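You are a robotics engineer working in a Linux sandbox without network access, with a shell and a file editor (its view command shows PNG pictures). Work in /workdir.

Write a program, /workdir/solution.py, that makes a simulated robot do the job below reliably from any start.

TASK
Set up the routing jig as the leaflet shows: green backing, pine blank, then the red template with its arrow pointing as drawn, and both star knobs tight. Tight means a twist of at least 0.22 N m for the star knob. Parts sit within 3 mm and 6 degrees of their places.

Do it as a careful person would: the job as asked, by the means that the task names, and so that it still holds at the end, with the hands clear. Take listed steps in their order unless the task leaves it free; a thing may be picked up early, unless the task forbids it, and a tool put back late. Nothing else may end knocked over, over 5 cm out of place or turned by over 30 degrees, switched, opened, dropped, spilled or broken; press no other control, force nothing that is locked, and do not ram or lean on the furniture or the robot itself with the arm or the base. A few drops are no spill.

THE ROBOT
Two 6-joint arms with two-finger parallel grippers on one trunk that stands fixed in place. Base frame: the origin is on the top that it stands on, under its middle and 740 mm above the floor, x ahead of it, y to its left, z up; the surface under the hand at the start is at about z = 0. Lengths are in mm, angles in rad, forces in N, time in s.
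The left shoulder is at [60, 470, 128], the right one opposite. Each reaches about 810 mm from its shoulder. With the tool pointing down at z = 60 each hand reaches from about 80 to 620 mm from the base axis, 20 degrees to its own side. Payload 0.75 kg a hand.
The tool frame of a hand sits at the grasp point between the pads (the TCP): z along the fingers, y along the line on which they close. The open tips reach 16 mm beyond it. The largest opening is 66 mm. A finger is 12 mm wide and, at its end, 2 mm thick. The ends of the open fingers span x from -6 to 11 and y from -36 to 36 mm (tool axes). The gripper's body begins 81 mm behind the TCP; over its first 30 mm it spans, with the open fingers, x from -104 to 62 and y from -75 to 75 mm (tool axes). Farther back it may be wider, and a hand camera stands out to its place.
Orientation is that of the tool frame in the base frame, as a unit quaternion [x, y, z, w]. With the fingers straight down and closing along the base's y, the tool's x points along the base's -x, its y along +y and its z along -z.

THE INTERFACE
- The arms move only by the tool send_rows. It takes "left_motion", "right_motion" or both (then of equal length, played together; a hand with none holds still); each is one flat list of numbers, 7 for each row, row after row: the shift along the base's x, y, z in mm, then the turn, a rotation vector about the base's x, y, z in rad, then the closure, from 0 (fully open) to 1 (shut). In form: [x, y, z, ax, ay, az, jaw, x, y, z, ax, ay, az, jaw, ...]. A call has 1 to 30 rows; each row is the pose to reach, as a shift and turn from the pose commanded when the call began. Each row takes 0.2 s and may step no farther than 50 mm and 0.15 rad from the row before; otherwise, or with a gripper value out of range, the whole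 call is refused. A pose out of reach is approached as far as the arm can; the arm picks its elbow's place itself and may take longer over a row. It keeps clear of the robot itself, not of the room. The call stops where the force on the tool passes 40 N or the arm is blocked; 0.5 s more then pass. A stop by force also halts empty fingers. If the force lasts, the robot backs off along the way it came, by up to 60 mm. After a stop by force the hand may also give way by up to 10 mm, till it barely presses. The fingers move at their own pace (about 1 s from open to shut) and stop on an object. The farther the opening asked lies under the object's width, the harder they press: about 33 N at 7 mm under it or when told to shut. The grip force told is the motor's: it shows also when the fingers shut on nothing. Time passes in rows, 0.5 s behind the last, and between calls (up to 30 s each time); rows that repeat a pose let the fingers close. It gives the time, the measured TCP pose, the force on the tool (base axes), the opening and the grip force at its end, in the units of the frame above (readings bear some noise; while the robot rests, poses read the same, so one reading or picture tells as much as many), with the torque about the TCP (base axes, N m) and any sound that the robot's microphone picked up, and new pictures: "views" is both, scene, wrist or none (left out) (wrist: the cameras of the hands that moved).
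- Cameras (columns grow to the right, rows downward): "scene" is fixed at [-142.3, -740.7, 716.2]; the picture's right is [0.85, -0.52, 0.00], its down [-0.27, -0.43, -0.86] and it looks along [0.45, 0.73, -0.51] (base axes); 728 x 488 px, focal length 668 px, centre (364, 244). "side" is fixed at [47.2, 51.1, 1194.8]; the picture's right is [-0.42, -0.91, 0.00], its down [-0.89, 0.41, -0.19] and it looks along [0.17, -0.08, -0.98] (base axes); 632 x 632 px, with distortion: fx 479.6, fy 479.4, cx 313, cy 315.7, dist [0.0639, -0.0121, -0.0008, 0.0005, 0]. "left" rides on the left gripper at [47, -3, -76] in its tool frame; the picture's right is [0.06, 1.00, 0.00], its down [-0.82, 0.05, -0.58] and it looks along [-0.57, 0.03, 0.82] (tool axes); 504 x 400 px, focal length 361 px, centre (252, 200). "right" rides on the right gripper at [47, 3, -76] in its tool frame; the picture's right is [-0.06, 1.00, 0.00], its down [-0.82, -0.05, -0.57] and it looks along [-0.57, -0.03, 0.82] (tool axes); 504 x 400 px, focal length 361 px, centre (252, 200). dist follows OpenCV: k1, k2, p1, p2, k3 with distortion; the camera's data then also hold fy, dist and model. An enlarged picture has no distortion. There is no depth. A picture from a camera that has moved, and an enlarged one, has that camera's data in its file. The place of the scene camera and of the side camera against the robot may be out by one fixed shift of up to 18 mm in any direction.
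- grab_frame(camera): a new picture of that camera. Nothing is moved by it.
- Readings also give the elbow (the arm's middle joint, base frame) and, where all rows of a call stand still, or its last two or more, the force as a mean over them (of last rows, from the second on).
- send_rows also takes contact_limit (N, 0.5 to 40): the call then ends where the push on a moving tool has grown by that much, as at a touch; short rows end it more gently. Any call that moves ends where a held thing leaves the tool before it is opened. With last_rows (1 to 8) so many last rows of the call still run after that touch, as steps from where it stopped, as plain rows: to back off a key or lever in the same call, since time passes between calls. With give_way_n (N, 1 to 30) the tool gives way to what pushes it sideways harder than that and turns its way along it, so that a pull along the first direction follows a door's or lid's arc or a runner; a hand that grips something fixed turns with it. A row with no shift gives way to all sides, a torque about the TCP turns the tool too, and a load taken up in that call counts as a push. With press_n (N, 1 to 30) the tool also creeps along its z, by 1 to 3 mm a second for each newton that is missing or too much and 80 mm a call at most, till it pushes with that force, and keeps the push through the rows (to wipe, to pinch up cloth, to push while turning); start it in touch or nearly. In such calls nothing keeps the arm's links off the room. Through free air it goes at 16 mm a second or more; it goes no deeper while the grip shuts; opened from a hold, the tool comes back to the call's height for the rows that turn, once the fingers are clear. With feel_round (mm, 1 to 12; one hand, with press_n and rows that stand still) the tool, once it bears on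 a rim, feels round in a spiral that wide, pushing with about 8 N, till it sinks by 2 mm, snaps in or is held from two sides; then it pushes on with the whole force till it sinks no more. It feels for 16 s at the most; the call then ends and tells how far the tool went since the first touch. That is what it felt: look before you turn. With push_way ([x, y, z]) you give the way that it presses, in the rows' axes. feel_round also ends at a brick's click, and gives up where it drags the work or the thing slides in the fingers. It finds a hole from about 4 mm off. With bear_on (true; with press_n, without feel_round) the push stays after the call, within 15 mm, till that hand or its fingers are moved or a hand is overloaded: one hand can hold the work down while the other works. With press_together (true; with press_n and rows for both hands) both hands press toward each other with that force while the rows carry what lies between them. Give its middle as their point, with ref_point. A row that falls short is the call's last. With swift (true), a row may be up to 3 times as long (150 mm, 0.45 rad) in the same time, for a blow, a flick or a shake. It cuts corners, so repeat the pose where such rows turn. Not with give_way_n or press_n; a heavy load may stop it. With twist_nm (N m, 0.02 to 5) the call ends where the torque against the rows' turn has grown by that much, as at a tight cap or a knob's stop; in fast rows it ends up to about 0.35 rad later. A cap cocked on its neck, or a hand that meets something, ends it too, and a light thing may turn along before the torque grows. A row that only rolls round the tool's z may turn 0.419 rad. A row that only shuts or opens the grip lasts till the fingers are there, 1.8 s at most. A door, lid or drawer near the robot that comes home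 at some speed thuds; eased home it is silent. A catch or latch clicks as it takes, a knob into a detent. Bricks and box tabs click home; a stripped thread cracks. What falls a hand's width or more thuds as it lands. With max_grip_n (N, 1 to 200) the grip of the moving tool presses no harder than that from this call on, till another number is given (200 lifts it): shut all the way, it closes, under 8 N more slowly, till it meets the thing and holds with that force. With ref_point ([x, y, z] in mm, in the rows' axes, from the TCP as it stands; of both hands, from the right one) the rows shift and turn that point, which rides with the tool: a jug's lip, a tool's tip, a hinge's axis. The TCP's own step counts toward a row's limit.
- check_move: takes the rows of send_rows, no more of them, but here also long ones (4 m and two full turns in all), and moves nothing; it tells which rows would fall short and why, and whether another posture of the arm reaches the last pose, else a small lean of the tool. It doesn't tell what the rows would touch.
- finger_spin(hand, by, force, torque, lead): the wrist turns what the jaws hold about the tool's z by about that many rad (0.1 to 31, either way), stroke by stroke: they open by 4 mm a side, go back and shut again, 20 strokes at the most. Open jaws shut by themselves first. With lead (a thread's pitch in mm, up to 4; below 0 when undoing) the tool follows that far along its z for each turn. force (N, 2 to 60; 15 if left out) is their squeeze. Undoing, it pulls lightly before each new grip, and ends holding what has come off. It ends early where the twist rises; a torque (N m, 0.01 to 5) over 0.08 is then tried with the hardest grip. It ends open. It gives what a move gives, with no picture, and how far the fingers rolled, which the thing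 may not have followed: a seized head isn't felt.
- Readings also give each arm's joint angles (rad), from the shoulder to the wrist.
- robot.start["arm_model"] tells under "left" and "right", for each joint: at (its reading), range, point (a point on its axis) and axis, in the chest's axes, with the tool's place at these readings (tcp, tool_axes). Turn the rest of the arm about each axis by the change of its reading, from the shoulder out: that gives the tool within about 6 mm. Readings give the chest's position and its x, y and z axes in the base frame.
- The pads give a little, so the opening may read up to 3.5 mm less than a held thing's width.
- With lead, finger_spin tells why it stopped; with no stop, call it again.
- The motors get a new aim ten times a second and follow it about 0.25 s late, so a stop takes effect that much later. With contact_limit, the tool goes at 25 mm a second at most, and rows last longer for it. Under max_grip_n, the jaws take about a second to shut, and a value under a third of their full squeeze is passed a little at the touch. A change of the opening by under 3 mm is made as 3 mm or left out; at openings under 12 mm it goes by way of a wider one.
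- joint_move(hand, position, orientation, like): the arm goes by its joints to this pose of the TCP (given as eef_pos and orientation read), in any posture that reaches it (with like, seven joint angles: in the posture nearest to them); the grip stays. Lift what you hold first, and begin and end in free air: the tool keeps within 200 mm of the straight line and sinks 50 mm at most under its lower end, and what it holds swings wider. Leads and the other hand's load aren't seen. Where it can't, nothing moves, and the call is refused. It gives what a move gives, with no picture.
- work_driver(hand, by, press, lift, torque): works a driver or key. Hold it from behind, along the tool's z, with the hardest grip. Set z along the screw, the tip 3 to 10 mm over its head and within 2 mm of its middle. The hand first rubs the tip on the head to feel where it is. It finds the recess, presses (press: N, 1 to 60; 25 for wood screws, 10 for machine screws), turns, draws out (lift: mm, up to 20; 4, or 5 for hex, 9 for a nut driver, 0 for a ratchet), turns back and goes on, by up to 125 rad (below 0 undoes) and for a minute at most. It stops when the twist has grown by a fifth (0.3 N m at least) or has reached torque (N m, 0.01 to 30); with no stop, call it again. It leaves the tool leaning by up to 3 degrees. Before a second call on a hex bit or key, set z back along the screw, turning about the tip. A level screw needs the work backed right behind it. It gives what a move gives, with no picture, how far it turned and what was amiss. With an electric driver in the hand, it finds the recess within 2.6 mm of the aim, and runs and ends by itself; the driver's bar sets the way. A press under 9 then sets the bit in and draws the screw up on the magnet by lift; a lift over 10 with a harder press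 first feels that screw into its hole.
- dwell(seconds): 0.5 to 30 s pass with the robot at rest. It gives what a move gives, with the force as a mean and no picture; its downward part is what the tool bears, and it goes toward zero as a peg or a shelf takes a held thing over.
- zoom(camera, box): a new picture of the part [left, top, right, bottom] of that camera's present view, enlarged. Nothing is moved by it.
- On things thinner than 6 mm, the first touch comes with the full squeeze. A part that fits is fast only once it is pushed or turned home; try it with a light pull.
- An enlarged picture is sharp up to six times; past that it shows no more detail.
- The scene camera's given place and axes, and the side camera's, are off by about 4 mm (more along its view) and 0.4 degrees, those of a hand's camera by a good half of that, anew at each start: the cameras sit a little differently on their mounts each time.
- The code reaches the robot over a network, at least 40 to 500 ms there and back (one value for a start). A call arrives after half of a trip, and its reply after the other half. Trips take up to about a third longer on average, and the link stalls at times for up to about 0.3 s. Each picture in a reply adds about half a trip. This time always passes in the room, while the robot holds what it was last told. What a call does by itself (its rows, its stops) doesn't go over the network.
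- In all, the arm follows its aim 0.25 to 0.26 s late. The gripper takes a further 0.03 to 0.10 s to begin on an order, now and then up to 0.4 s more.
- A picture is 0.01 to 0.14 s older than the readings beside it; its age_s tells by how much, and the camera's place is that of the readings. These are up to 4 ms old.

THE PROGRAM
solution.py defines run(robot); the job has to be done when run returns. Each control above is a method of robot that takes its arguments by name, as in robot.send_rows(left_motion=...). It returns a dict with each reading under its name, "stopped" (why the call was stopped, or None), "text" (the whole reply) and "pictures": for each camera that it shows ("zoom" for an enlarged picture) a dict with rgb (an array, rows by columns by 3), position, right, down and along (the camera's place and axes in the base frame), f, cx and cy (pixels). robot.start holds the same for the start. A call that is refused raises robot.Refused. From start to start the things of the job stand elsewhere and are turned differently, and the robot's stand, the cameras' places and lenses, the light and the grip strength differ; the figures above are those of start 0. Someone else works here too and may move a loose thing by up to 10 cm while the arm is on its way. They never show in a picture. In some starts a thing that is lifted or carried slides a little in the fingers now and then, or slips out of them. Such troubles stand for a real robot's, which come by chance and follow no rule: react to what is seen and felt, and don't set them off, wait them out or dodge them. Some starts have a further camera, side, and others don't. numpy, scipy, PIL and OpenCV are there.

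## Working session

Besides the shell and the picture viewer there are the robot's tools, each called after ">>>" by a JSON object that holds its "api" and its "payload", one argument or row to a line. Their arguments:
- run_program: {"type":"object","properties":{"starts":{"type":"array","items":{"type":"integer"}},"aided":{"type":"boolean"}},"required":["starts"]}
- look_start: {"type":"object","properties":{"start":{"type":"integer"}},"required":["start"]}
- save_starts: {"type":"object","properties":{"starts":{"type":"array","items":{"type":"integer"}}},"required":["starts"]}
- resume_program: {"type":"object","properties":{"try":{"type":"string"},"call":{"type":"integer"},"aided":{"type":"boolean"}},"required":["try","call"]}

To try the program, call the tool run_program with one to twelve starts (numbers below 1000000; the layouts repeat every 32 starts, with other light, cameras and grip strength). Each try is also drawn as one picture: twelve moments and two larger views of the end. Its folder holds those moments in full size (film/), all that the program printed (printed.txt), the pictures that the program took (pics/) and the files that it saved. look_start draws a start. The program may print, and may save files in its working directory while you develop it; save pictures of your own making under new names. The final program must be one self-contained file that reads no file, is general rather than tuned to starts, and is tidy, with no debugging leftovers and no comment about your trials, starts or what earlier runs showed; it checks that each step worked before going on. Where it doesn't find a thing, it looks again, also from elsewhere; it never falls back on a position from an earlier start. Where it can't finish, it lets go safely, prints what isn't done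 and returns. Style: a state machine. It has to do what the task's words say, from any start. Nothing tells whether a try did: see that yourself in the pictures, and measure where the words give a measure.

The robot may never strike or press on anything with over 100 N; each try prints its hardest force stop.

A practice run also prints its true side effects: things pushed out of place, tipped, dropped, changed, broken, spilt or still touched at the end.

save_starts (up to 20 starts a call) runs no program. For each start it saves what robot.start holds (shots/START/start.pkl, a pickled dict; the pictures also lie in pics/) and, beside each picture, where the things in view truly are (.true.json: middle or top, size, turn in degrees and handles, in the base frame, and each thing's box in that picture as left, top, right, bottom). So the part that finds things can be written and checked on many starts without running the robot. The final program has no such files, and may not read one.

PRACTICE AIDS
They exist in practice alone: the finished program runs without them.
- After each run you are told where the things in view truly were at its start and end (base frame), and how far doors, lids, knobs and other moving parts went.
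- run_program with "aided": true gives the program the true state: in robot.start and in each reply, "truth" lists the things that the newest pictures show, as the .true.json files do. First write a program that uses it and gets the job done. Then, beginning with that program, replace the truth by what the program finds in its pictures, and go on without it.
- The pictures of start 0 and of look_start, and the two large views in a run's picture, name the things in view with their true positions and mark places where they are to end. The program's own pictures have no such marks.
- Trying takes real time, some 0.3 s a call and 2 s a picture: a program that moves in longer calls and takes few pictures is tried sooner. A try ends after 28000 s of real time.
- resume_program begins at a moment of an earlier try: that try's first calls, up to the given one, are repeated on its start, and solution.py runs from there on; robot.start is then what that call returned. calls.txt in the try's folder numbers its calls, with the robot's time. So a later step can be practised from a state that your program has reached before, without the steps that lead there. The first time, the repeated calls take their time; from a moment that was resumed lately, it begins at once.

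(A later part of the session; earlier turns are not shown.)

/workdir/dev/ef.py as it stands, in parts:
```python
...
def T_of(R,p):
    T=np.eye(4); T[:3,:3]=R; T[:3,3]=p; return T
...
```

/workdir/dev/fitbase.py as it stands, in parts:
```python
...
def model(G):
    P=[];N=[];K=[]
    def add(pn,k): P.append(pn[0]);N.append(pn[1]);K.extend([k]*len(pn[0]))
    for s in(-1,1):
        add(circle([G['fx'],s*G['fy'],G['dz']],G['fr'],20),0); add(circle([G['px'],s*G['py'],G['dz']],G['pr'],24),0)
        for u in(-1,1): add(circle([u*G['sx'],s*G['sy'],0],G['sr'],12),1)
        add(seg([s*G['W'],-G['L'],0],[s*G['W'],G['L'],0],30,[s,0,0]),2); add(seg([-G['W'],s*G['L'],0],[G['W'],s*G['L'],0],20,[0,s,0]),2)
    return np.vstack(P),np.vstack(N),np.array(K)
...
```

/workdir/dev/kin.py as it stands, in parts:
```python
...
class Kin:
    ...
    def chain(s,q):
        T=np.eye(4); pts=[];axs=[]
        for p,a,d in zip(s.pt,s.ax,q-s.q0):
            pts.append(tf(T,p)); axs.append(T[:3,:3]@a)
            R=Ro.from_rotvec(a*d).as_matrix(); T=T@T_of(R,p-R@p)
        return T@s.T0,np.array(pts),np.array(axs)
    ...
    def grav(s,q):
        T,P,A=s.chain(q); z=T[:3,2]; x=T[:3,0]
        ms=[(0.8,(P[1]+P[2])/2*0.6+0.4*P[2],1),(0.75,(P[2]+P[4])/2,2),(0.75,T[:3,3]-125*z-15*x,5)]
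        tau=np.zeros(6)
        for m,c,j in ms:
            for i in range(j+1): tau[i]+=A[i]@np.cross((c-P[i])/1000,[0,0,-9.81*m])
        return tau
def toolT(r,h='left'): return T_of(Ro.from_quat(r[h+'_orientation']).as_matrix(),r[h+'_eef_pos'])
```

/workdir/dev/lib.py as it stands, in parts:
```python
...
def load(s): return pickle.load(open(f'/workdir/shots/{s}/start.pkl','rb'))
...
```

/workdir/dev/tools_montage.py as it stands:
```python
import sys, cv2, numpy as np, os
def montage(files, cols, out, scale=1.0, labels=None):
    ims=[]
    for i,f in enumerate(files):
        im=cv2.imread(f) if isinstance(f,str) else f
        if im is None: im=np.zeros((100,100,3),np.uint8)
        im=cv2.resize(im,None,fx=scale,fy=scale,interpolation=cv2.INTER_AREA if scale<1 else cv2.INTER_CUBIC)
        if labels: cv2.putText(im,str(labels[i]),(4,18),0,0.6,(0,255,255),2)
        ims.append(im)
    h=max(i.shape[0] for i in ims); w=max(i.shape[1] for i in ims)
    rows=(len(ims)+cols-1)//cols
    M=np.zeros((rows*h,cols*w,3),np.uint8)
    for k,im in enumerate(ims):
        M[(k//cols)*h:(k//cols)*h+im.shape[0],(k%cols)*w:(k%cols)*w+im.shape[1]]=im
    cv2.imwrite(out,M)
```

```bash
cd /workdir/dev; cat > an2.py <<'EOF'
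from lib import *; from kin import *
np.set_printoptions(suppress=True,linewidth=200,precision=2)
log=pickle.load(open('../runs/004_start6/log.pkl','rb')); st=load(6)
K=Kin(st['arm_model']['left'])
A=toolT(st); qa=np.array(st['left_joint angles'])[J]; prev=qa.copy()
for i,l in enumerate(log):
    A=T_of(Ro.from_rotvec(l['w']).as_matrix()@A[:3,:3],A[:3,3]+l['d'])
    qr=np.array(l['r']['left_joint angles'])[J]; qa=K.ik(A,qr)
    Jm=K.jac(qr); Jm[:3]/=1000
    tau=Jm.T@np.r_[l['r']['left_force'],l['r']['left_wrist_torque']]
    if i<16 or i%2: print(i,(qr-qa)*1000,np.sign(np.round(qr-prev,4)).astype(int),tau,K.grav(qr)[1:3])
    prev=qr
EOF
python3 an2.py
```

```text
0 [ 12.94 -20.73   7.18 -10.57   6.49  11.79] [ 1  1  1 -1 -1  1] [-0.03 -0.52 -0.57 -0.09  0.05 -0.08] [3.29 3.28]
1 [  5.24 -11.22  21.61  -9.15  -7.73   8.21] [-1  1 -1  1  1 -1] [ 0.23  0.22  1.21 -0.03  0.56  0.1 ] [4.3  3.27]
2 [  5.11  -6.52  11.59 -12.34  -1.48  11.92] [-1  1 -1  1  1 -1] [ 0.12  0.27  0.86 -0.11  0.32  0.1 ] [5.87 3.16]
3 [ 7.49  6.94 -2.17 -9.14  3.34  8.5 ] [ 1 -1  1 -1 -1  1] [-0.05 -0.18 -1.06 -0.16 -0.51 -0.03] [2.48 3.32]
4 [  2.98 -11.51  20.3    1.03  -5.9    0.3 ] [-1 -1 -1  1  1 -1] [0.1  0.2  1.14 0.08 0.54 0.06] [2.07 3.4 ]
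5 [-6.14 -2.85 14.46 15.96  8.32 -4.64] [-1  1 -1  1 -1 -1] [0.15 0.16 1.11 0.17 0.63 0.1 ] [3.37 3.31]
6 [-11.13  12.69  -1.33   9.5   20.37   3.72] [ 1  1 -1 -1  1 -1] [-0.15  0.54  1.53 -0.03  0.79  0.06] [5.49 3.24]
7 [-5.53 18.34 -7.84  4.05 28.03  1.1 ] [ 1  1 -1  0  1 -1] [-0.06  0.72  1.66 -0.05  1.04  0.05] [6.71 3.21]
8 [-11.74  28.47 -21.92  17.95  17.75 -21.4 ] [ 1 -1  1 -1 -1  1] [ 0.12  0.18 -1.16 -0.16 -0.97 -0.03] [4.64 3.32]
9 [ -9.89   2.28   3.07  10.34   2.28 -13.31] [ 1  1 -1  1  1  1] [-0.55 -0.27  0.76 -0.2   0.59 -0.05] [4.95 3.21]
10 [ -1.75  11.66 -13.38   1.19   3.99  -8.49] [ 1 -1  1  1  1  1] [-0.12 -0.13 -0.37 -0.19 -0.17 -0.05] [4.92 3.19]
11 [ 4.82 13.94 -8.8  -9.1  -0.61 -0.71] [-1 -1  1  1 -1  1] [-0.03  0.21 -0.96  0.22 -0.72 -0.04] [3.75 3.28]
12 [  1.08  -3.23  15.76 -13.82   0.73  -3.07] [ 1  1 -1 -1 -1  1] [-0.13  0.19  0.87 -0.04  0.43 -0.05] [4.56 3.27]
13 [  9.95  18.52  -9.22 -16.4   25.82  -3.73] [-1  1 -1 -1  1  1] [ 0.07  0.69  1.66 -0.01  0.99 -0.05] [6.57 3.22]
14 [  7.81  20.53  -8.42 -16.39   0.77  14.92] [-1 -1  1  1  1 -1] [-0.76  0.22 -1.02 -0.17 -0.9   0.02] [4.93 3.27]
15 [  1.77  11.1   -1.51 -10.8    2.21  14.94] [ 1 -1  1 -1 -1 -1] [-0.28 -0.51 -1.17 -0.1  -0.4   0.05] [3.36 3.27]
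17 [  7.     3.89   2.71 -10.83   2.06  15.18] [ 0 -1  0  0  0 -1] [ 0.03  0.16 -0.03  0.07 -0.13  0.04] [3.35 3.28]
19 [ 12.19  -0.33   6.98 -10.86   1.9   18.37] [0 0 0 0 0 0] [0.03 0.   0.04 0.08 0.   0.06] [3.35 3.28]
21 [ 17.33  -4.58  11.28 -10.89   1.71  20.51] [ 0  0  0  0  0 -1] [-0.1   0.16  0.42  0.01  0.16  0.04] [3.35 3.28]
23 [ 12.19  -0.33   4.98 -10.86   1.9   13.37] [ 0  0  0  0  0 -1] [0.24 0.21 0.29 0.23 0.1  0.04] [3.35 3.28]
25 [  5.     3.89   2.71 -10.83   2.06   8.18] [0 0 1 0 0 0] [-0.04 -0.08 -0.92  0.01 -0.54 -0.02] [3.35 3.28]
27 [  1.77   8.1   -1.51 -10.8    2.21   4.94] [1 0 0 0 0 1] [-0.49  0.1  -0.52 -0.35 -0.46 -0.05] [3.35 3.28]
29 [  6.19   8.1   -2.52 -10.83   2.11   9.37] [ 0 -1  1  0  0  0] [-0.03 -0.06 -1.23  0.02 -0.8  -0.  ] [3.32 3.28]
31 [ 10.65   8.1   -2.49 -10.85   3.98  13.84] [ 0 -1  1  0  0  0] [ 0.    0.25 -0.62  0.01 -0.58  0.04] [3.28 3.28]
33 [ 15.16   7.08  -5.42 -10.88   6.82  16.35] [ 0 -1  1  0  1 -1] [ 0.13  0.01 -0.81  0.16 -0.59  0.06] [3.25 3.28]
35 [  8.65   2.1    0.51 -10.85   6.98  11.84] [0 0 1 0 0 0] [-0.07 -0.02 -0.59  0.03 -0.31  0.06] [3.25 3.28]
37 [  4.19  -2.9    5.48 -10.83   7.11   7.37] [0 0 0 0 0 0] [ 0.13 -0.05 -0.21  0.08 -0.06 -0.04] [3.25 3.28]
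39 [  1.77  -5.9    9.49 -10.8    4.21   4.94] [ 0  1 -1  0 -1  0] [ 0.35 -0.27  0.29  0.18  0.42 -0.07] [3.26 3.28]
41 [  3.77  -5.56   4.27 -10.85   5.08   6.12] [ 1  1  0  0 -1  0] [-0.13 -0.29  0.18 -0.12  0.39 -0.05] [3.27 3.28]
43 [  3.77  -5.26   0.09 -10.89   6.96   6.3 ] [0 1 1 0 0 0] [-0.09 -0.31 -0.4  -0.06 -0.   -0.02] [3.29 3.28]
45 [  3.77  -6.01  -5.05 -10.94   6.84   6.48] [ 0  1  0  0 -1  0] [-0.08 -0.39 -0.4  -0.11  0.07 -0.07] [3.29 3.28]
47 [  3.77  -4.26   2.09 -10.89   3.96   6.3 ] [0 0 0 0 1 0] [-0.51  0.19  0.2  -0.37 -0.06 -0.03] [3.29 3.28]
49 [ 5.77 -2.56  7.27 -8.85  2.08  6.12] [1 0 0 1 1 0] [-0.23 -0.08 -0.01 -0.19  0.06 -0.01] [3.29 3.27]
51 [ 5.77 -0.9  10.49 -8.8  -2.79  5.94] [ 0  0 -1  0  0  0] [-0.22  0.04  0.17 -0.17  0.05  0.01] [3.29 3.28]
```

```bash
cd /workdir/dev; cat > an2.py <<'EOF'
from lib import *; from kin import *
np.set_printoptions(suppress=True,linewidth=200,precision=1)
log=pickle.load(open('../runs/004_start6/log.pkl','rb')); st=load(6)
K=Kin(st['arm_model']['left'])
def errs(x):
    A=toolT(st); A=T_of(A[:3,:3]@Ro.from_rotvec(x[3:6]/1000).as_matrix(),A[:3,3]+x[:3]); prev=np.array(st['left_joint angles'])[J]; out=[]
    for i,l in enumerate(log[:16]):
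        A=T_of(Ro.from_rotvec(l['w']).as_matrix()@A[:3,:3],A[:3,3]+l['d'])
        qr=np.array(l['r']['left_joint angles'])[J]; qa=K.ik(A,qr)
        out.append(((qr-qa)*1000,np.tanh((qr-prev)/0.02),K.grav(qr),qr-prev)); prev=qr
    return out
def res(x): return np.r_[np.concatenate([e+x[6:12]*s-x[12:18]*g for e,s,g,_ in errs(x)]),x[12:18]*.05]
r=least_squares(res,np.zeros(18),loss='soft_l1',diff_step=None); print(r.x.reshape(3,6))
for (e,s,g,dq),rr in zip(errs(r.x),r.fun[:-6].reshape(-1,6)): print(e,rr,dq*57.3)
EOF
python3 an2.py
```

```text
[[ -0.1   0.2   3.1   3.1 -15.2   0.2]
 [  3.5  11.8  11.7   1.6   2.3   6.3]
 [  0.    2.9   3.   12.  -18.5  -0.5]]
[ 6.6 -9.5  6.5 -0.3  7.9  3. ] [10.1 -7.2  8.4 -2.1  6.9  9.3] [ 38.7   7.3  19.5  -0.6 -28.3  38.7]
[ 1.4 -1.3 23.1 -2.2 -4.9  3.8] [-2.1 -2.   1.7 -0.3 -3.2 -2.5] [-10.2   9.6 -20.1  10.6  22.9  -9.1]
[ 3.5  3.  13.3 -7.4  2.4  9.9] [-0.  -2.2 -7.8 -4.6  2.   3.6] [ -8.8  16.4 -22.    7.3  18.6  -5.1]
[-2.4 15.6 -0.7  4.7  0.1 -3.2] [ 1.1 -3.4  1.2  0.9 -0.8  3.1] [ 34.9 -33.8  47.7 -26.8 -42.7  31.5]
[ 6.8  0.5 21.3 -2.7 -3.9  4.5] [  3.2 -17.3   2.2  -0.9   0.4  -1.8] [-29.5  -4.6  -1.2  10.2  10.1 -71. ]
[ 4.8 -0.1 22.1  0.4 -0.3  8.1] [ 1.2  2.   0.6  2.4 -0.4  1.8] [-19.7  12.9 -12.1   0.4  -0.2 -69.4]
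[-5.   6.5 17.7 -2.1 -3.  10.7] [-3.8  2.3 -3.6 -1.4 -1.8  4.4] [  0.4  20.8 -24.4  -0.4   2.9 -49. ]
[-3.4  5.8 22.5 -0.1 -4.8  3.1] [ 0.1 -1.8  1.3  0.6 -4.3 -3.2] [  8.7  13.2 -19.5   0.    6.2 -32.6]
[-3.9 25.7 -4.4  2.3  1.3 -7.1] [-0.4  0.4 -2.5 -0.4 -0.9 -0.8] [ 12.  -22.2  26.7 -21.3  -7.9  52.9]
[-3.4  8.1 10.5 -0.4 -0.2 -6. ] [  0.1   5.6 -10.7  -0.6   0.4   0.3] [ 4.6  4.  -4.9  0.9 21.7 51.5]
[ -1.9  22.8 -13.1   1.6   8.3  -6.2] [  1.6   7.3 -11.2   1.7   8.5   0.1] [10.5 -0.1  2.5  8.5  3.  58.9]
[ 3.2 24.9 -7.  -5.5  3.  -6.2] [-0.3  2.3 -5.1 -2.   0.3  0.1] [-29.8 -11.9  13.8  32.6 -13.3  17.7]
[ -7.3  -1.1  23.5   1.9  -8.6 -12.7] [ -3.7  -2.5   2.2  -1.2 -11.3  -6.4] [ 34.1   7.7  -6.7 -22.3 -12.6  70.8]
[ 5.  11.  12.8 -4.4  1.3 -8. ] [ 1.5  3.8 -8.4 -5.4  1.9 -1.7] [ -7.5  20.8 -28.6  -0.1   8.6  42.2]
[ 1.2 24.   1.5 -2.9 -3.7  6.3] [-2.3 -2.1  3.5 -0.1 -1.9 -0. ] [-13.9 -17.3  14.7  22.1   6.5 -59.5]
[-4.4 22.3 -1.9 -0.9  3.8  6.3] [-0.9  0.8  0.  -3.4  2.7 -0. ] [ 12.8 -14.7  33.5 -20.3 -23.2 -31.5]
```

```bash
mkdir -p /workdir/src; cd /workdir/src; cat > 10_geom.py <<'EOF'
import math

import cv2
import numpy as np
from scipy import ndimage
from scipy.optimize import least_squares
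from scipy.spatial.transform import Rotation

# ----------------------------------------------------------------------------
# Geometry. A pose is a 4 x 4 matrix; lengths are in mm, angles in rad.
# ----------------------------------------------------------------------------

UP = np.array([0.0, 0.0, 1.0])
TOOL_DOWN = np.diag([-1.0, 1.0, -1.0])
rad = math.radians


def rot_x(a):
    c, s = math.cos(a), math.sin(a)
    return np.array([[1, 0, 0], [0, c, -s], [0, s, c]])


def rot_y(a):
    c, s = math.cos(a), math.sin(a)
    return np.array([[c, 0, s], [0, 1, 0], [-s, 0, c]])


def rot_z(a):
    c, s = math.cos(a), math.sin(a)
    return np.array([[c, -s, 0], [s, c, 0], [0, 0, 1]])


def rot_of(vector):
    return cv2.Rodrigues(np.asarray(vector, float))[0]


def vector_of(rotation):
    return Rotation.from_matrix(rotation).as_rotvec()


def pose(position=(0, 0, 0), rotation=None):
    m = np.eye(4)
    m[:3, 3] = position
    if rotation is not None:
        m[:3, :3] = rotation
    return m


def inverse(m):
    return pose(-m[:3, :3].T @ m[:3, 3], m[:3, :3].T)


def apply(m, points):
    return np.asarray(points, float) @ m[:3, :3].T + m[:3, 3]


def nudge(six):
    """The pose of a shift (first three) and a rotation vector (last three)."""
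    return pose(six[:3], rot_of(six[3:]))


def six_of(m):
    return np.r_[m[:3, 3], vector_of(m[:3, :3])]


def shifted(m, shift):
    return pose(shift) @ m


def raised(m, height):
    return shifted(m, UP * height)


def yaw_of(m):
    return math.atan2(m[1, 0], m[0, 0])


def lean_of(m):
    """The angle between a pose's z axis and the vertical."""
    return math.acos(np.clip(m[2, 2], -1, 1))


def wrap(angle, period=2 * math.pi):
    return (angle + period / 2) % period - period / 2


def unit(v):
    v = np.asarray(v, float)
    return v / np.maximum(np.linalg.norm(v, axis=-1, keepdims=True), 1e-9)


def tool_axes(yaw, pitch=0.0, roll=0.0):
    """Fingers down, turned by yaw; a pitch above 0 swings them to the camera's side."""
    return rot_z(yaw) @ rot_y(pitch) @ rot_x(roll) @ TOOL_DOWN

EOF
cat > 20_arm.py <<'EOF'

# ----------------------------------------------------------------------------
# The arm: kinematics, and moves that allow for its sag and friction.
# ----------------------------------------------------------------------------

JOINTS = [0, 1, 3, 4, 5, 6]
FULL_OPENING = 66.0


class Chain:
    """Closed-form kinematics of one arm, with the sizes that the robot tells."""

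    def __init__(self, model, chest):
        points = np.array(model["point"]) + chest
        self.shoulder = points[1]
        self.sign = math.copysign(1, model["axis"][0][2])
        self.upper = np.linalg.norm(points[3] - points[1])
        self.fore = np.linalg.norm(points[5] - points[3])
        self.hand = np.linalg.norm(np.array(model["tcp"]) + chest - points[5])
        upper = rot_z(-self.sign * model["at"][0]) @ (points[3] - points[1])
        self.crank = math.atan2(upper[0], upper[2]) - model["at"][1]
        self.limits = np.array(model["range"])[JOINTS]

    def links(self, q):
        """The elbow, the wrist and the tool's pose."""
        s = self.sign
        turn = rot_z(s * q[0])
        elbow = self.shoulder + turn @ rot_y(q[1] + self.crank)[:, 2] * self.upper
        fore = turn @ rot_y(q[1] + q[2])
        wrist = elbow + fore[:, 2] * self.fore
        axes = fore @ rot_z(s * q[3]) @ rot_y(q[4]) @ rot_z(s * q[5])
        return elbow, wrist, pose(wrist + axes[:, 2] * self.hand, axes)

    def forward(self, q):
        return self.links(q)[2]

    def solve(self, tool):
        """The joint angles of a tool pose, or None where the arm is too short."""
        s = self.sign
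        w = tool[:3, 3] - tool[:3, 2] * self.hand - self.shoulder
        heading, out = math.atan2(w[1], w[0]), math.hypot(w[0], w[1])
        cosine = (w @ w - self.upper ** 2 - self.fore ** 2) / (2 * self.upper * self.fore)
        if abs(cosine) > 1:
            return None
        bend = math.acos(cosine)
        upper = math.atan2(out, w[2]) - math.atan2(
            self.fore * math.sin(bend), self.upper + self.fore * cosine)
        r = (rot_z(heading) @ rot_y(upper + bend)).T @ tool[:3, :3]
        return np.array([s * heading, upper - self.crank, bend + self.crank,
                         s * math.atan2(r[1, 2], r[0, 2]), math.acos(np.clip(r[2, 2], -1, 1)),
                         s * math.atan2(r[2, 1], -r[2, 0])])

    def sag(self, q):
        """How far the arm's own weight draws each joint from its command."""
        elbow, wrist, tool = self.links(q)
        out = rot_z(self.sign * q[0])[:, 0]
        hand = tool[:3, 3] - 125 * tool[:3, 2] - 15 * tool[:3, 0]
        beyond_elbow = ((wrist - elbow) / 2 + hand - elbow) @ out
        beyond_shoulder = beyond_elbow + 2.8 * (elbow - self.shoulder) @ out
        return np.array([0, 2.2e-5 * beyond_shoulder, 2.2e-5 * beyond_elbow, 0, 0, 0])


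class Arm:
    """One arm. Its methods take and give true poses, not those that the motors read."""

    def __init__(self, robot, side):
        self.robot, self.side = robot, side
        self.chain = Chain(robot.start["arm_model"][side], np.array(robot.start["chest position"]))
        self.offset = np.zeros(6)       # true joint angles less the readings
        self.mount_error = np.eye(4)    # true camera pose in the frame of the told one
        self.play = np.array([4.0, 11.0, 11.0, 2.0, 3.5, 6.0]) / 1000
        self.wind = np.zeros(6)         # how far each command leads its joint
        self.opening = FULL_OPENING
        self.read(robot.start)
        self.mounts = [inverse(self.told_tool) @ told_pose(robot.start["pictures"][side])]

    def read(self, reply):
        self.reply = reply
        self.told_tool = pose(reply[self.side + "_eef_pos"],
                              Rotation.from_quat(reply[self.side + "_orientation"]).as_matrix())
        q = self.chain.solve(self.told_tool)
        self.q = np.array(reply[self.side + "_joint angles"])[JOINTS] if q is None else q
        self.width = reply[self.side + "_grip_width"]
        self.force = np.array(reply[self.side + "_force"])

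    @property
    def tool(self):
        return self.chain.forward(self.q + self.offset)

    @property
    def mount(self):
        """The told pose of the camera in the tool's frame."""
        first = self.mounts[0]
        return first @ nudge(np.mean([six_of(inverse(first) @ m) for m in self.mounts], axis=0))

    def joints_for(self, tool, margin=0.06):
        """The readings at which the tool truly has this pose; None if out of range."""
        q = self.chain.solve(tool)
        if q is None:
            return None
        q = q - self.offset
        low, high = self.chain.limits.T
        stretched = q[2] - self.chain.crank < 0.25
        return None if stretched or (q < low + margin).any() or (q > high - margin).any() else q

    def follow(self, path, opening=None, rest=1, **options):
        """Run through a list of joint readings, each joint led by its friction."""
        opening = self.opening if opening is None else opening
        jaw = float(np.clip(1 - opening / FULL_OPENING, 0, 1))
        before, wind = self.q, self.wind
        first = self.chain.forward(before + wind - self.chain.sag(before))
        rows, last, previous = [], first, before
        for q in path:
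            wind = np.clip(wind + 2 * self.play * (q - previous) / 0.0012, -self.play, self.play)
            aim = self.chain.forward(q + wind - self.chain.sag(q))
            step = np.r_[aim[:3, 3] - last[:3, 3], vector_of(last[:3, :3].T @ aim[:3, :3])]
            parts = math.ceil(max(np.linalg.norm(step[:3]) / 48, np.linalg.norm(step[3:]) / 0.145, 1))
            for k in range(1, parts + 1):
                turn = last[:3, :3] @ rot_of(step[3:] * k / parts) @ first[:3, :3].T
                shift = last[:3, 3] + step[:3] * k / parts - first[:3, 3]
                rows.append([*shift, *vector_of(turn), jaw])
            last, previous = aim, q
        rows += rows[-1:] * rest
        reply = self.robot.send_rows(**{self.side + "_motion": [float(v) for r in rows for v in r]},
                                     **{"views": "none", **options})
        self.opening = opening
        self.read(reply)
        self.wind = np.clip(wind + previous - self.q, -self.play, self.play)
        return reply

    def travel(self, tool, speed=40.0, **options):
        """Swing round the shoulder to a pose, through free air."""
        goal = self.joints_for(tool, 0.0)
        start, end = self.chain.forward(self.q), self.chain.forward(goal)
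        ends = []
        for q, m in ((self.q, start), (goal, end)):
            back = rot_z(-self.chain.sign * q[0])
            ends.append((back @ (m[:3, 3] - self.chain.shoulder),
                         back @ m[:3, :3] @ rot_z(-self.chain.sign * q[5])))
        lean = vector_of(ends[0][1].T @ ends[1][1])
        change = goal - self.q
        swing = abs(change[0]) * max(ends[0][0][0], ends[1][0][0])
        length = math.hypot(swing, np.linalg.norm(ends[1][0] - ends[0][0]))
        turn = math.hypot(change[0] - change[5], np.linalg.norm(lean))
        count = math.ceil(max(length / speed, turn / 0.125, 1))
        path = []
        for t in np.arange(1, count + 1) / count:
            q = self.q + t * change
            heading = rot_z(self.chain.sign * q[0])
            between = self.chain.solve(pose(
                self.chain.shoulder + heading @ (ends[0][0] * (1 - t) + ends[1][0] * t),
                heading @ ends[0][1] @ rot_of(lean * t) @ rot_z(self.chain.sign * q[5])))
            if between is not None:
                between[5] = q[5] + wrap(between[5] - q[5])
            path.append(q if between is None else between)
        while len(path) > 18:
            self.follow(path[:16], rest=0, opening=options.get("opening"))
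            path = path[16:]
        return self.follow(path, **options)

    def line(self, tool, speed=15.0, **options):
        """Move straight to a pose, by at most speed mm a row."""
        start = self.tool
        shift, turn = tool[:3, 3] - start[:3, 3], vector_of(start[:3, :3].T @ tool[:3, :3])
        count = min(24, math.ceil(max(np.linalg.norm(shift) / speed, np.linalg.norm(turn) / 0.1, 1)))
        path = [self.chain.solve(pose(start[:3, 3] + shift * t, start[:3, :3] @ rot_of(turn * t)))
                for t in np.arange(1, count + 1) / count]
        return self.follow([q - self.offset for q in path if q is not None], **options)


def told_pose(picture):
    u, _, vt = np.linalg.svd(np.array([picture[k] for k in ("right", "down", "along")]).T)
    return pose(picture["position"], u @ vt)

EOF
cd /workdir; cat > dev/build.py <<'EOF'
import sys,glob
parts=sorted(glob.glob('/workdir/src/[0-9]*.py'))
s=''.join(open(p).read() for p in parts)
open('/workdir/dev/core.py','w').write(s)
for e in sys.argv[1:]: s+='\n'+open(e).read()
open('/workdir/solution.py','w').write(s)
EOF
cat > dev/logger.py <<'EOF'
import pickle as _pk, time as _tm
class Rec:
    def __init__(s,robot): s._r=robot; s.log=[]; s.start=robot.start; s.Refused=robot.Refused; s.tag=None
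    def __getattr__(s,n):
        f=getattr(s._r,n)
        def g(**k):
            r=f(**k); s.log.append(dict(name=n,args=k,r=r,tag=s.tag)); return r
        return g
    def save(s):
        def slim(r):
            r=dict(r); r['pictures']={c:{**p,'rgb':cv2.imencode('.png',p['rgb'])[1]} for c,p in (r.get('pictures') or {}).items()}; return r
        _pk.dump(dict(start=slim(s.start),log=[{**l,'r':slim(l['r'])} for l in s.log]),open('log.pkl','wb'))
EOF
cat >> dev/lib.py <<'EOF'
def loadlog(d):
    L=pickle.load(open(glob.glob(f'/workdir/runs/{d}*/log.pkl')[0],'rb'))
    for r in [L['start']]+[l['r'] for l in L['log']]:
        for p in r['pictures'].values(): p['rgb']=cv2.imdecode(p['rgb'],1)
    return L
EOF
cat > dev/exp2.py <<'EOF'
def run(robot):
    R=Rec(robot); L=Arm(R,'left'); Rt=Arm(R,'right')
    def view(a,P,yaw,pitch,D,roll=0):
        Rm=tool_axes(rad(yaw),rad(pitch),rad(roll)); M=a.mount
        ray=Rm@M[:3,:3]@unit([0,-40/361,1]); T=pose(np.array(P)-ray*D-Rm@M[:3,3],Rm)
        if a.joints_for(T) is None: print('unreachable',a.side,P,yaw,pitch,D,np.round(T[:3,3])); return
        R.tag='view'; r=a.travel(T,views='wrist'); a.mounts.append(inverse(a.told_tool)@told_pose(r['pictures'][a.side]))
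        print(a.side,np.round(T[:3,3]),np.round(a.tool[:3,3]-T[:3,3],1),r['stopped'],r['time'])
    def wiggle(a):
        q0=a.q.copy(); R.tag='wiggle'
        for s in (1,-1,1):
            g=q0+s*0.03*np.array([1,-1,-1,1,1,1]); a.follow([a.q+(g-a.q)*t for t in (.25,.5,.75,1)]); print('wig',np.round((a.q-g)*1000,1))
    T=Rt.tool; Rt.line(raised(T,340-T[2,3]),speed=40); Rt.travel(pose([300,-420,340],tool_axes(0)))
    T=L.tool; L.line(raised(T,330-T[2,3]),speed=40)
    view(L,(350,240,0),0,25,440)
    view(L,(350,500,0),0,25,420)
    view(L,(330,380,0),40,15,440)
    view(L,(330,240,0),90,10,330)
    view(L,(330,240,0),0,0,330)
    wiggle(L)
    view(L,(190,300,0),-90,20,420)
    view(L,(170,100,0),-90,20,420)
    view(L,(330,240,0),-90,0,330)
    view(L,(280,240,0),-170,0,400)
    view(L,(400,60,0),-50,15,440)
    L.travel(pose([260,420,330],tool_axes(0)))
    view(Rt,(350,-100,0),30,20,440)
    view(Rt,(380,150,0),80,0,480)
    view(Rt,(330,150,0),110,-10,420)
    view(Rt,(330,180,0),60,0,380)
    wiggle(Rt)
    view(Rt,(170,-50,0),120,15,420)
    view(Rt,(470,-70,0),30,15,420)
    view(Rt,(350,100,0),170,0,450,35)
    view(Rt,(350,100,0),-10,20,450,35)
    R.save()
EOF
python3 dev/build.py dev/logger.py dev/exp2.py
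```

```text
(no output)
```

>>> {"api": "run_program", "payload": {
  "starts": [7,10,14,21]
}}

```text
start 7: the program crashed; ended at 0 s after 1 calls; force stops 0; side effects: none; picture: runs/005_start7/film.png
truly, at the start (base frame, mm): aluminum fence middle [195.0, 154.0, 21.0], turned -19.0 degrees; fiberboard backing middle [302.0, 496.0, 6.0], turned 163.0 degrees; pine blank middle [364.0, -133.0, 10.0], turned 1.0 degrees; arrow template middle [309.0, 391.0, 16.0], turned -2.0 degrees; stop peg middle [148.0, -46.0, 20.0], turned 113.0 degrees; spacer collar middle [97.0, 1.0, 5.0], turned 172.0 degrees; stop peg middle [444.0, 267.0, 6.0], turned 89.0 degrees; spacer collar middle [118.0, 159.0, 5.0], turned 120.0 degrees; star knob middle [200.0, 2.0, 12.0], turned 164.0 degrees; star knob middle [439.0, 84.0, 12.0], turned -95.0 degrees; peg holder middle [348.0, -10.0, 10.0], turned -90.0 degrees; cracked pane middle [358.0, -233.0, 67.0], turned 0.0 degrees; pane stand middle [358.0, -230.0, 15.0], turned 0.0 degrees; template rest middle [309.0, 391.0, 6.0], turned -2.0 degrees; routing jig leaflet middle [592.0, 160.0, 133.0], turned -90.0 degrees; lantern roof middle [328.0, -405.0, 165.0], turned -90.0 degrees
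truly, at the end (base frame, mm): aluminum fence middle [195.0, 154.0, 21.0], turned -19.0 degrees; fiberboard backing middle [302.0, 496.0, 6.0], turned 163.0 degrees; pine blank middle [364.0, -133.0, 10.0], turned 1.0 degrees; arrow template middle [309.0, 391.0, 16.0], turned -2.0 degrees; stop peg middle [148.0, -46.0, 20.0], turned 113.0 degrees; spacer collar middle [97.0, 1.0, 5.0], turned 172.0 degrees; stop peg middle [444.0, 267.0, 6.0], turned 89.0 degrees; spacer collar middle [118.0, 159.0, 5.0], turned 120.0 degrees; star knob middle [200.0, 2.0, 12.0], turned 164.0 degrees; star knob middle [439.0, 84.0, 12.0], turned -95.0 degrees; peg holder middle [348.0, -10.0, 10.0], turned -90.0 degrees; cracked pane middle [358.0, -233.0, 67.0], turned 0.0 degrees; pane stand middle [358.0, -230.0, 15.0], turned 0.0 degrees; template rest middle [309.0, 391.0, 6.0], turned -2.0 degrees; routing jig leaflet middle [592.0, 160.0, 133.0], turned -90.0 degrees; lantern roof middle [328.0, -405.0, 165.0], turned -90.0 degrees
Traceback (most recent call last):
  File "solution.py", line 296, in run
    T=Rt.tool; Rt.line(raised(T,340-T[2,3]),speed=40); Rt.travel(pose([300,-420,340],tool_axes(0)))
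               ~~~~~~~^^^^^^^^^^^^^^^^^^^^^^^^^^^^^^^
  File "solution.py", line 263, in line
    return self.follow([q - self.offset for q in path if q is not None], **options)
           ~~~~~~~~~~~^^^^^^^^^^^^^^^^^^^^^^^^^^^^^^^^^^^^^^^^^^^^^^^^^^^^^^^^^^^^^
  File "solution.py", line 219, in follow
    reply = self.robot.send_rows(**{self.side + "_motion": [float(v) for r in rows for v in r]},
  File "solution.py", line 277, in g
    r=f(**k); s.log.append(dict(name=n,args=k,r=r,tag=s.tag)); return r
Refused: motion must be a list of 7 to 210 entries

start 10: the program ran to its end; ended at 49 s after 19 calls; force stops 0; side effects: none; picture: runs/005_start10/film.png
truly, at the start (base frame, mm): aluminum fence middle [411.0, 240.0, 25.0], turned 170.0 degrees; fiberboard backing middle [406.0, 588.0, 6.0], turned -161.0 degrees; pine blank middle [444.0, -31.0, 10.0], turned 19.0 degrees; arrow template middle [408.0, 475.0, 16.0], turned -5.0 degrees; stop peg middle [173.0, 37.0, 20.0], turned 106.0 degrees; spacer collar middle [254.0, 278.0, 5.0], turned 160.0 degrees; stop peg middle [218.0, 361.0, 20.0], turned -102.0 degrees; spacer collar middle [174.0, 236.0, 5.0], turned 109.0 degrees; star knob middle [200.0, 419.0, 12.0], turned -153.0 degrees; star knob middle [255.0, 120.0, 12.0], turned -8.0 degrees; thumb nut middle [424.0, -351.0, 149.0], turned -90.0 degrees; amber pane middle [378.0, -351.0, 78.0], turned 0.0 degrees; lantern roof middle [378.0, -305.0, 165.0], turned -90.0 degrees; scrap tray middle [408.0, -540.0, 13.0], turned -90.0 degrees; amber pane middle [332.0, -305.0, 78.0], turned -90.0 degrees; thumb nut middle [332.0, -259.0, 149.0], turned -90.0 degrees
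truly, at the end (base frame, mm): aluminum fence middle [411.0, 240.0, 25.0], turned 170.0 degrees; fiberboard backing middle [406.0, 588.0, 6.0], turned -161.0 degrees; pine blank middle [444.0, -31.0, 10.0], turned 19.0 degrees; arrow template middle [408.0, 475.0, 16.0], turned -5.0 degrees; stop peg middle [173.0, 37.0, 20.0], turned 106.0 degrees; spacer collar middle [254.0, 278.0, 5.0], turned 160.0 degrees; stop peg middle [218.0, 361.0, 20.0], turned -102.0 degrees; spacer collar middle [174.0, 236.0, 5.0], turned 109.0 degrees; star knob middle [200.0, 419.0, 12.0], turned -153.0 degrees; star knob middle [255.0, 120.0, 12.0], turned -8.0 degrees; cracked pane middle [408.0, -133.0, 67.0], turned 0.0 degrees; lantern roof middle [378.0, -305.0, 165.0], turned -90.0 degrees; amber pane middle [378.0, -259.0, 78.0], turned -180.0 degrees; pane stand middle [408.0, -130.0, 15.0], turned 0.0 degrees; template rest middle [408.0, 475.0, 6.0], turned -5.0 degrees; thumb nut middle [424.0, -351.0, 149.0], turned -90.0 degrees
unreachable left (350, 240, 0) 0 25 440 [332. 230. 351.]
unreachable left (350, 500, 0) 0 25 420 [333. 490. 332.]
left [276. 322. 343.] [ 0.9  0.7 -0.9] None 7.0
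left [337. 167. 231.] [-0.2 -3.  -0.4] None 9.5
left [218. 233. 214.] [-1.1 -0.4  1.2] None 13.2
wig [ 9.2 -8.3  2.9 -7.   2.2  3.2]
wig [ 5.8 -1.9  5.4  6.5 -0.7 -3.9]
wig [-5.8 -8.   1.8  0.4  3.1 -1.8]
unreachable left (190, 300, 0) -90 20 420 [181. 345. 329.]
unreachable left (170, 100, 0) -90 20 420 [161. 145. 329.]
left [323. 352. 214.] [-0.9 -0.5 -1.8] None 22.2
left [422. 274. 276.] [-0.4  1.8  1. ] None 25.7
unreachable left (400, 60, 0) -50 15 440 [342. 114. 343.]
unreachable right (350, -100, 0) 30 20 440 [ 304. -115.  347.]
unreachable right (380, 150, 0) 80 0 480 [337. -28. 345.]
unreachable right (330, 150, 0) 110 -10 420 [390. -43. 261.]
unreachable right (330, 180, 0) 60 0 380 [255.  68. 257.]
wig [-0.8 -3.  -0.1  4.7  1.1 -0.7]
wig [ 7.8  3.3  9.8  2.5 -6.   5.2]
wig [-1.5 -5.9  5.2  2.6 -0.9  1.6]
right [ 198. -118.  322.] [-0.2  0.2  0.8] None 42.3
unreachable right (470, -70, 0) 30 15 420 [402. -99. 322.]
unreachable right (350, 100, 0) 170 0 450 [546. 243. 266.]
right [253. -60. 308.] [-0.3 -0.7 -0.6] None 48.3

start 14: the program ran to its end; ended at 49 s after 19 calls; force stops 0; side effects: none; picture: runs/005_start14/film.png
truly, at the start (base frame, mm): aluminum fence middle [192.0, -29.0, 10.0], turned 89.0 degrees; fiberboard backing middle [442.0, 242.0, 6.0], turned -86.0 degrees; pine blank middle [356.0, -138.0, 10.0], turned 5.0 degrees; arrow template middle [370.0, 410.0, 16.0], turned -1.0 degrees; stop peg middle [462.0, 24.0, 20.0], turned -109.0 degrees; spacer collar middle [446.0, 25.0, 5.0], turned -175.0 degrees; stop peg middle [248.0, -103.0, 6.0], turned 16.0 degrees; spacer collar middle [229.0, 384.0, 5.0], turned -167.0 degrees; star knob middle [211.0, 190.0, 12.0], turned 177.0 degrees; star knob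 middle [178.0, 272.0, 12.0], turned 109.0 degrees; cracked pane middle [358.0, -233.0, 67.0], turned 0.0 degrees; peg holder middle [307.0, -22.0, 10.0], turned -91.0 degrees; pane stand middle [358.0, -230.0, 15.0], turned 0.0 degrees; routing jig leaflet middle [593.0, 176.0, 133.0], turned -89.0 degrees; amber pane middle [328.0, -359.0, 78.0], turned -180.0 degrees; lantern roof middle [328.0, -405.0, 165.0], turned -90.0 degrees
truly, at the end (base frame, mm): aluminum fence middle [192.0, -29.0, 10.0], turned 89.0 degrees; fiberboard backing middle [442.0, 242.0, 6.0], turned -86.0 degrees; pine blank middle [356.0, -138.0, 10.0], turned 5.0 degrees; arrow template middle [370.0, 410.0, 16.0], turned -1.0 degrees; stop peg middle [462.0, 24.0, 20.0], turned -109.0 degrees; spacer collar middle [446.0, 25.0, 5.0], turned -175.0 degrees; stop peg middle [248.0, -103.0, 6.0], turned 16.0 degrees; spacer collar middle [229.0, 384.0, 5.0], turned -167.0 degrees; star knob middle [211.0, 190.0, 12.0], turned 177.0 degrees; star knob middle [178.0, 272.0, 12.0], turned 109.0 degrees; peg holder middle [307.0, -22.0, 10.0], turned -91.0 degrees; cracked pane middle [358.0, -233.0, 67.0], turned 0.0 degrees; thumb nut middle [282.0, -359.0, 149.0], turned -90.0 degrees; template rest middle [370.0, 410.0, 6.0], turned -1.0 degrees; pane stand middle [358.0, -230.0, 15.0], turned 0.0 degrees; amber pane middle [328.0, -359.0, 78.0], turned -180.0 degrees
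unreachable left (350, 240, 0) 0 25 440 [333. 231. 351.]
unreachable left (350, 500, 0) 0 25 420 [334. 492. 331.]
left [276. 323. 343.] [-2.5 -0.2 -2. ] None 8.0
left [336. 168. 231.] [ 0.1 -1.7 -0.1] None 10.4
left [219. 234. 215.] [ 0.7  2.9 -2.5] None 14.1
wig [ 5.  -3.7  3.5 -2.3 -2.1  0.3]
wig [-6.1  4.9  7.6  4.5 -1.5 -6.9]
wig [-0.2 -2.7 -3.5 -1.6  6.8 -4.8]
unreachable left (190, 300, 0) -90 20 420 [181. 344. 329.]
unreachable left (170, 100, 0) -90 20 420 [161. 144. 329.]
left [324. 351. 215.] [-0.7  1.2 -5.1] None 23.0
left [421. 273. 276.] [-0.   1.4 -1.8] None 26.5
unreachable left (400, 60, 0) -50 15 440 [343. 114. 343.]
unreachable right (350, -100, 0) 30 20 440 [ 302. -117.  348.]
unreachable right (380, 150, 0) 80 0 480 [337. -30. 345.]
unreachable right (330, 150, 0) 110 -10 420 [392. -45. 261.]
unreachable right (330, 180, 0) 60 0 380 [255.  65. 257.]
wig [-3.1 -4.6  6.8 -1.4  9.   0.1]
wig [ 3.1  6.5 -0.3 -4.8  4.4  0.6]
wig [-1.  -3.2 -3.5 -3.4  2.  -0.7]
right [ 200. -120.  323.] [-1.  -0.7  0.8] None 42.8
unreachable right (470, -70, 0) 30 15 420 [401. -99. 322.]
unreachable right (350, 100, 0) 170 0 450 [547. 242. 267.]
right [253. -60. 309.] [ 0.7 -0.4 -1. ] None 48.9

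start 21: the program crashed; ended at 0 s after 1 calls; force stops 0; side effects: none; picture: runs/005_start21/film.png
truly, at the start (base frame, mm): aluminum fence middle [173.0, 188.0, 18.0], turned -6.0 degrees; fiberboard backing middle [296.0, 508.0, 6.0], turned -130.0 degrees; pine blank middle [395.0, -154.0, 10.0], turned 1.0 degrees; arrow template middle [364.0, 374.0, 16.0], turned -6.0 degrees; stop peg middle [112.0, 79.0, 20.0], turned 22.0 degrees; spacer collar middle [113.0, 261.0, 5.0], turned -110.0 degrees; stop peg middle [488.0, -64.0, 20.0], turned -127.0 degrees; spacer collar middle [462.0, 134.0, 5.0], turned -66.0 degrees; star knob middle [438.0, 237.0, 12.0], turned 69.0 degrees; star knob middle [202.0, 86.0, 12.0], turned 149.0 degrees; peg holder middle [348.0, -10.0, 10.0], turned -90.0 degrees; template rest middle [364.0, 374.0, 6.0], turned -6.0 degrees; cracked pane middle [358.0, -233.0, 67.0], turned 0.0 degrees; routing jig leaflet middle [592.0, 195.0, 133.0], turned -90.0 degrees; pane stand middle [358.0, -230.0, 15.0], turned 0.0 degrees; thumb nut middle [282.0, -359.0, 149.0], turned -90.0 degrees
truly, at the end (base frame, mm): aluminum fence middle [173.0, 188.0, 18.0], turned -6.0 degrees; fiberboard backing middle [296.0, 508.0, 6.0], turned -130.0 degrees; pine blank middle [395.0, -154.0, 10.0], turned 1.0 degrees; arrow template middle [364.0, 374.0, 16.0], turned -6.0 degrees; stop peg middle [112.0, 79.0, 20.0], turned 22.0 degrees; spacer collar middle [113.0, 261.0, 5.0], turned -110.0 degrees; stop peg middle [488.0, -64.0, 20.0], turned -127.0 degrees; spacer collar middle [462.0, 134.0, 5.0], turned -66.0 degrees; star knob middle [438.0, 237.0, 12.0], turned 69.0 degrees; star knob middle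 [202.0, 86.0, 12.0], turned 149.0 degrees; peg holder middle [348.0, -10.0, 10.0], turned -90.0 degrees; template rest middle [364.0, 374.0, 6.0], turned -6.0 degrees; cracked pane middle [358.0, -233.0, 67.0], turned 0.0 degrees; routing jig leaflet middle [592.0, 195.0, 133.0], turned -90.0 degrees; pane stand middle [358.0, -230.0, 15.0], turned 0.0 degrees; thumb nut middle [282.0, -359.0, 149.0], turned -90.0 degrees
Traceback (most recent call last):
  File "solution.py", line 296, in run
    T=Rt.tool; Rt.line(raised(T,340-T[2,3]),speed=40); Rt.travel(pose([300,-420,340],tool_axes(0)))
               ~~~~~~~^^^^^^^^^^^^^^^^^^^^^^^^^^^^^^^
  File "solution.py", line 263, in line
    return self.follow([q - self.offset for q in path if q is not None], **options)
           ~~~~~~~~~~~^^^^^^^^^^^^^^^^^^^^^^^^^^^^^^^^^^^^^^^^^^^^^^^^^^^^^^^^^^^^^
  File "solution.py", line 219, in follow
    reply = self.robot.send_rows(**{self.side + "_motion": [float(v) for r in rows for v in r]},
  File "solution.py", line 277, in g
    r=f(**k); s.log.append(dict(name=n,args=k,r=r,tag=s.tag)); return r
Refused: motion must be a list of 7 to 210 entries
```

```bash
cd /workdir; ls runs; cat runs/*start7/printed.txt;  grep wig runs/*start1?/printed.txt -h
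```

```text
003_start6
004_start6
005_start10
005_start14
005_start21
005_start7
Traceback (most recent call last):
  File "solution.py", line 296, in run
    T=Rt.tool; Rt.line(raised(T,340-T[2,3]),speed=40); Rt.travel(pose([300,-420,340],tool_axes(0)))
               ~~~~~~~^^^^^^^^^^^^^^^^^^^^^^^^^^^^^^^
  File "solution.py", line 263, in line
    return self.follow([q - self.offset for q in path if q is not None], **options)
           ~~~~~~~~~~~^^^^^^^^^^^^^^^^^^^^^^^^^^^^^^^^^^^^^^^^^^^^^^^^^^^^^^^^^^^^^
  File "solution.py", line 219, in follow
    reply = self.robot.send_rows(**{self.side + "_motion": [float(v) for r in rows for v in r]},
  File "solution.py", line 277, in g
    r=f(**k); s.log.append(dict(name=n,args=k,r=r,tag=s.tag)); return r
Refused: motion must be a list of 7 to 210 entries
wig [ 9.2 -8.3  2.9 -7.   2.2  3.2]
wig [ 5.8 -1.9  5.4  6.5 -0.7 -3.9]
wig [-5.8 -8.   1.8  0.4  3.1 -1.8]
wig [-0.8 -3.  -0.1  4.7  1.1 -0.7]
wig [ 7.8  3.3  9.8  2.5 -6.   5.2]
wig [-1.5 -5.9  5.2  2.6 -0.9  1.6]
wig [ 5.  -3.7  3.5 -2.3 -2.1  0.3]
wig [-6.1  4.9  7.6  4.5 -1.5 -6.9]
wig [-0.2 -2.7 -3.5 -1.6  6.8 -4.8]
wig [-3.1 -4.6  6.8 -1.4  9.   0.1]
wig [ 3.1  6.5 -0.3 -4.8  4.4  0.6]
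wig [-1.  -3.2 -3.5 -3.4  2.  -0.7]
```

```bash
cd /workdir; cat > dev/exp3.py <<'EOF'
def run(robot):
    R=Rec(robot); L=Arm(R,'left'); out=[]
    L.travel(pose([340,240,130],tool_axes(0)))
    c=L.q+L.wind-L.chain.sag(L.q); c0=c.copy()
    def step(dq,n=1,rest=0):
        nonlocal c
        A=L.chain.forward(c); rows=[]
        for k in range(1,n+1):
            B=L.chain.forward(c+dq*k/n); rows.append([*(B[:3,3]-A[:3,3]),*vector_of(B[:3,:3]@A[:3,:3].T),0])
        rows+=rows[-1:]*rest
        r=R.send_rows(left_motion=[float(v) for x in rows for v in x],views='none'); c=c+dq; L.read(r); out.append((r['time'],c-c0,L.q-c0,r['left_force'],r['left_wrist_torque']))
    sg=np.array([1,-1,-1,1,1,1.])
    for s,n in((1,10),(-1,12),(1,12)):
        for i in range(n): step(sg*s*0.004)
    for i in range(3): step(sg*0,5)
    for s,n,rest in((-1,4,1),(1,4,1),(-1,4,1),(1,4,1),(-1,1,1),(1,1,1),(-1,8,1),(1,8,1)):
        step(sg*s*0.06,n,rest); step(sg*0)
    _pk.dump(out,open('out.pkl','wb'))
EOF
python3 dev/build.py dev/logger.py dev/exp3.py; python3 -c "import matplotlib; print(matplotlib.__version__)"
```

```text
Traceback (most recent call last):
  File "<string>", line 1, in <module>
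    import matplotlib; print(matplotlib.__version__)
    ^^^^^^^^^^^^^^^^^
ModuleNotFoundError: No module named 'matplotlib'
```

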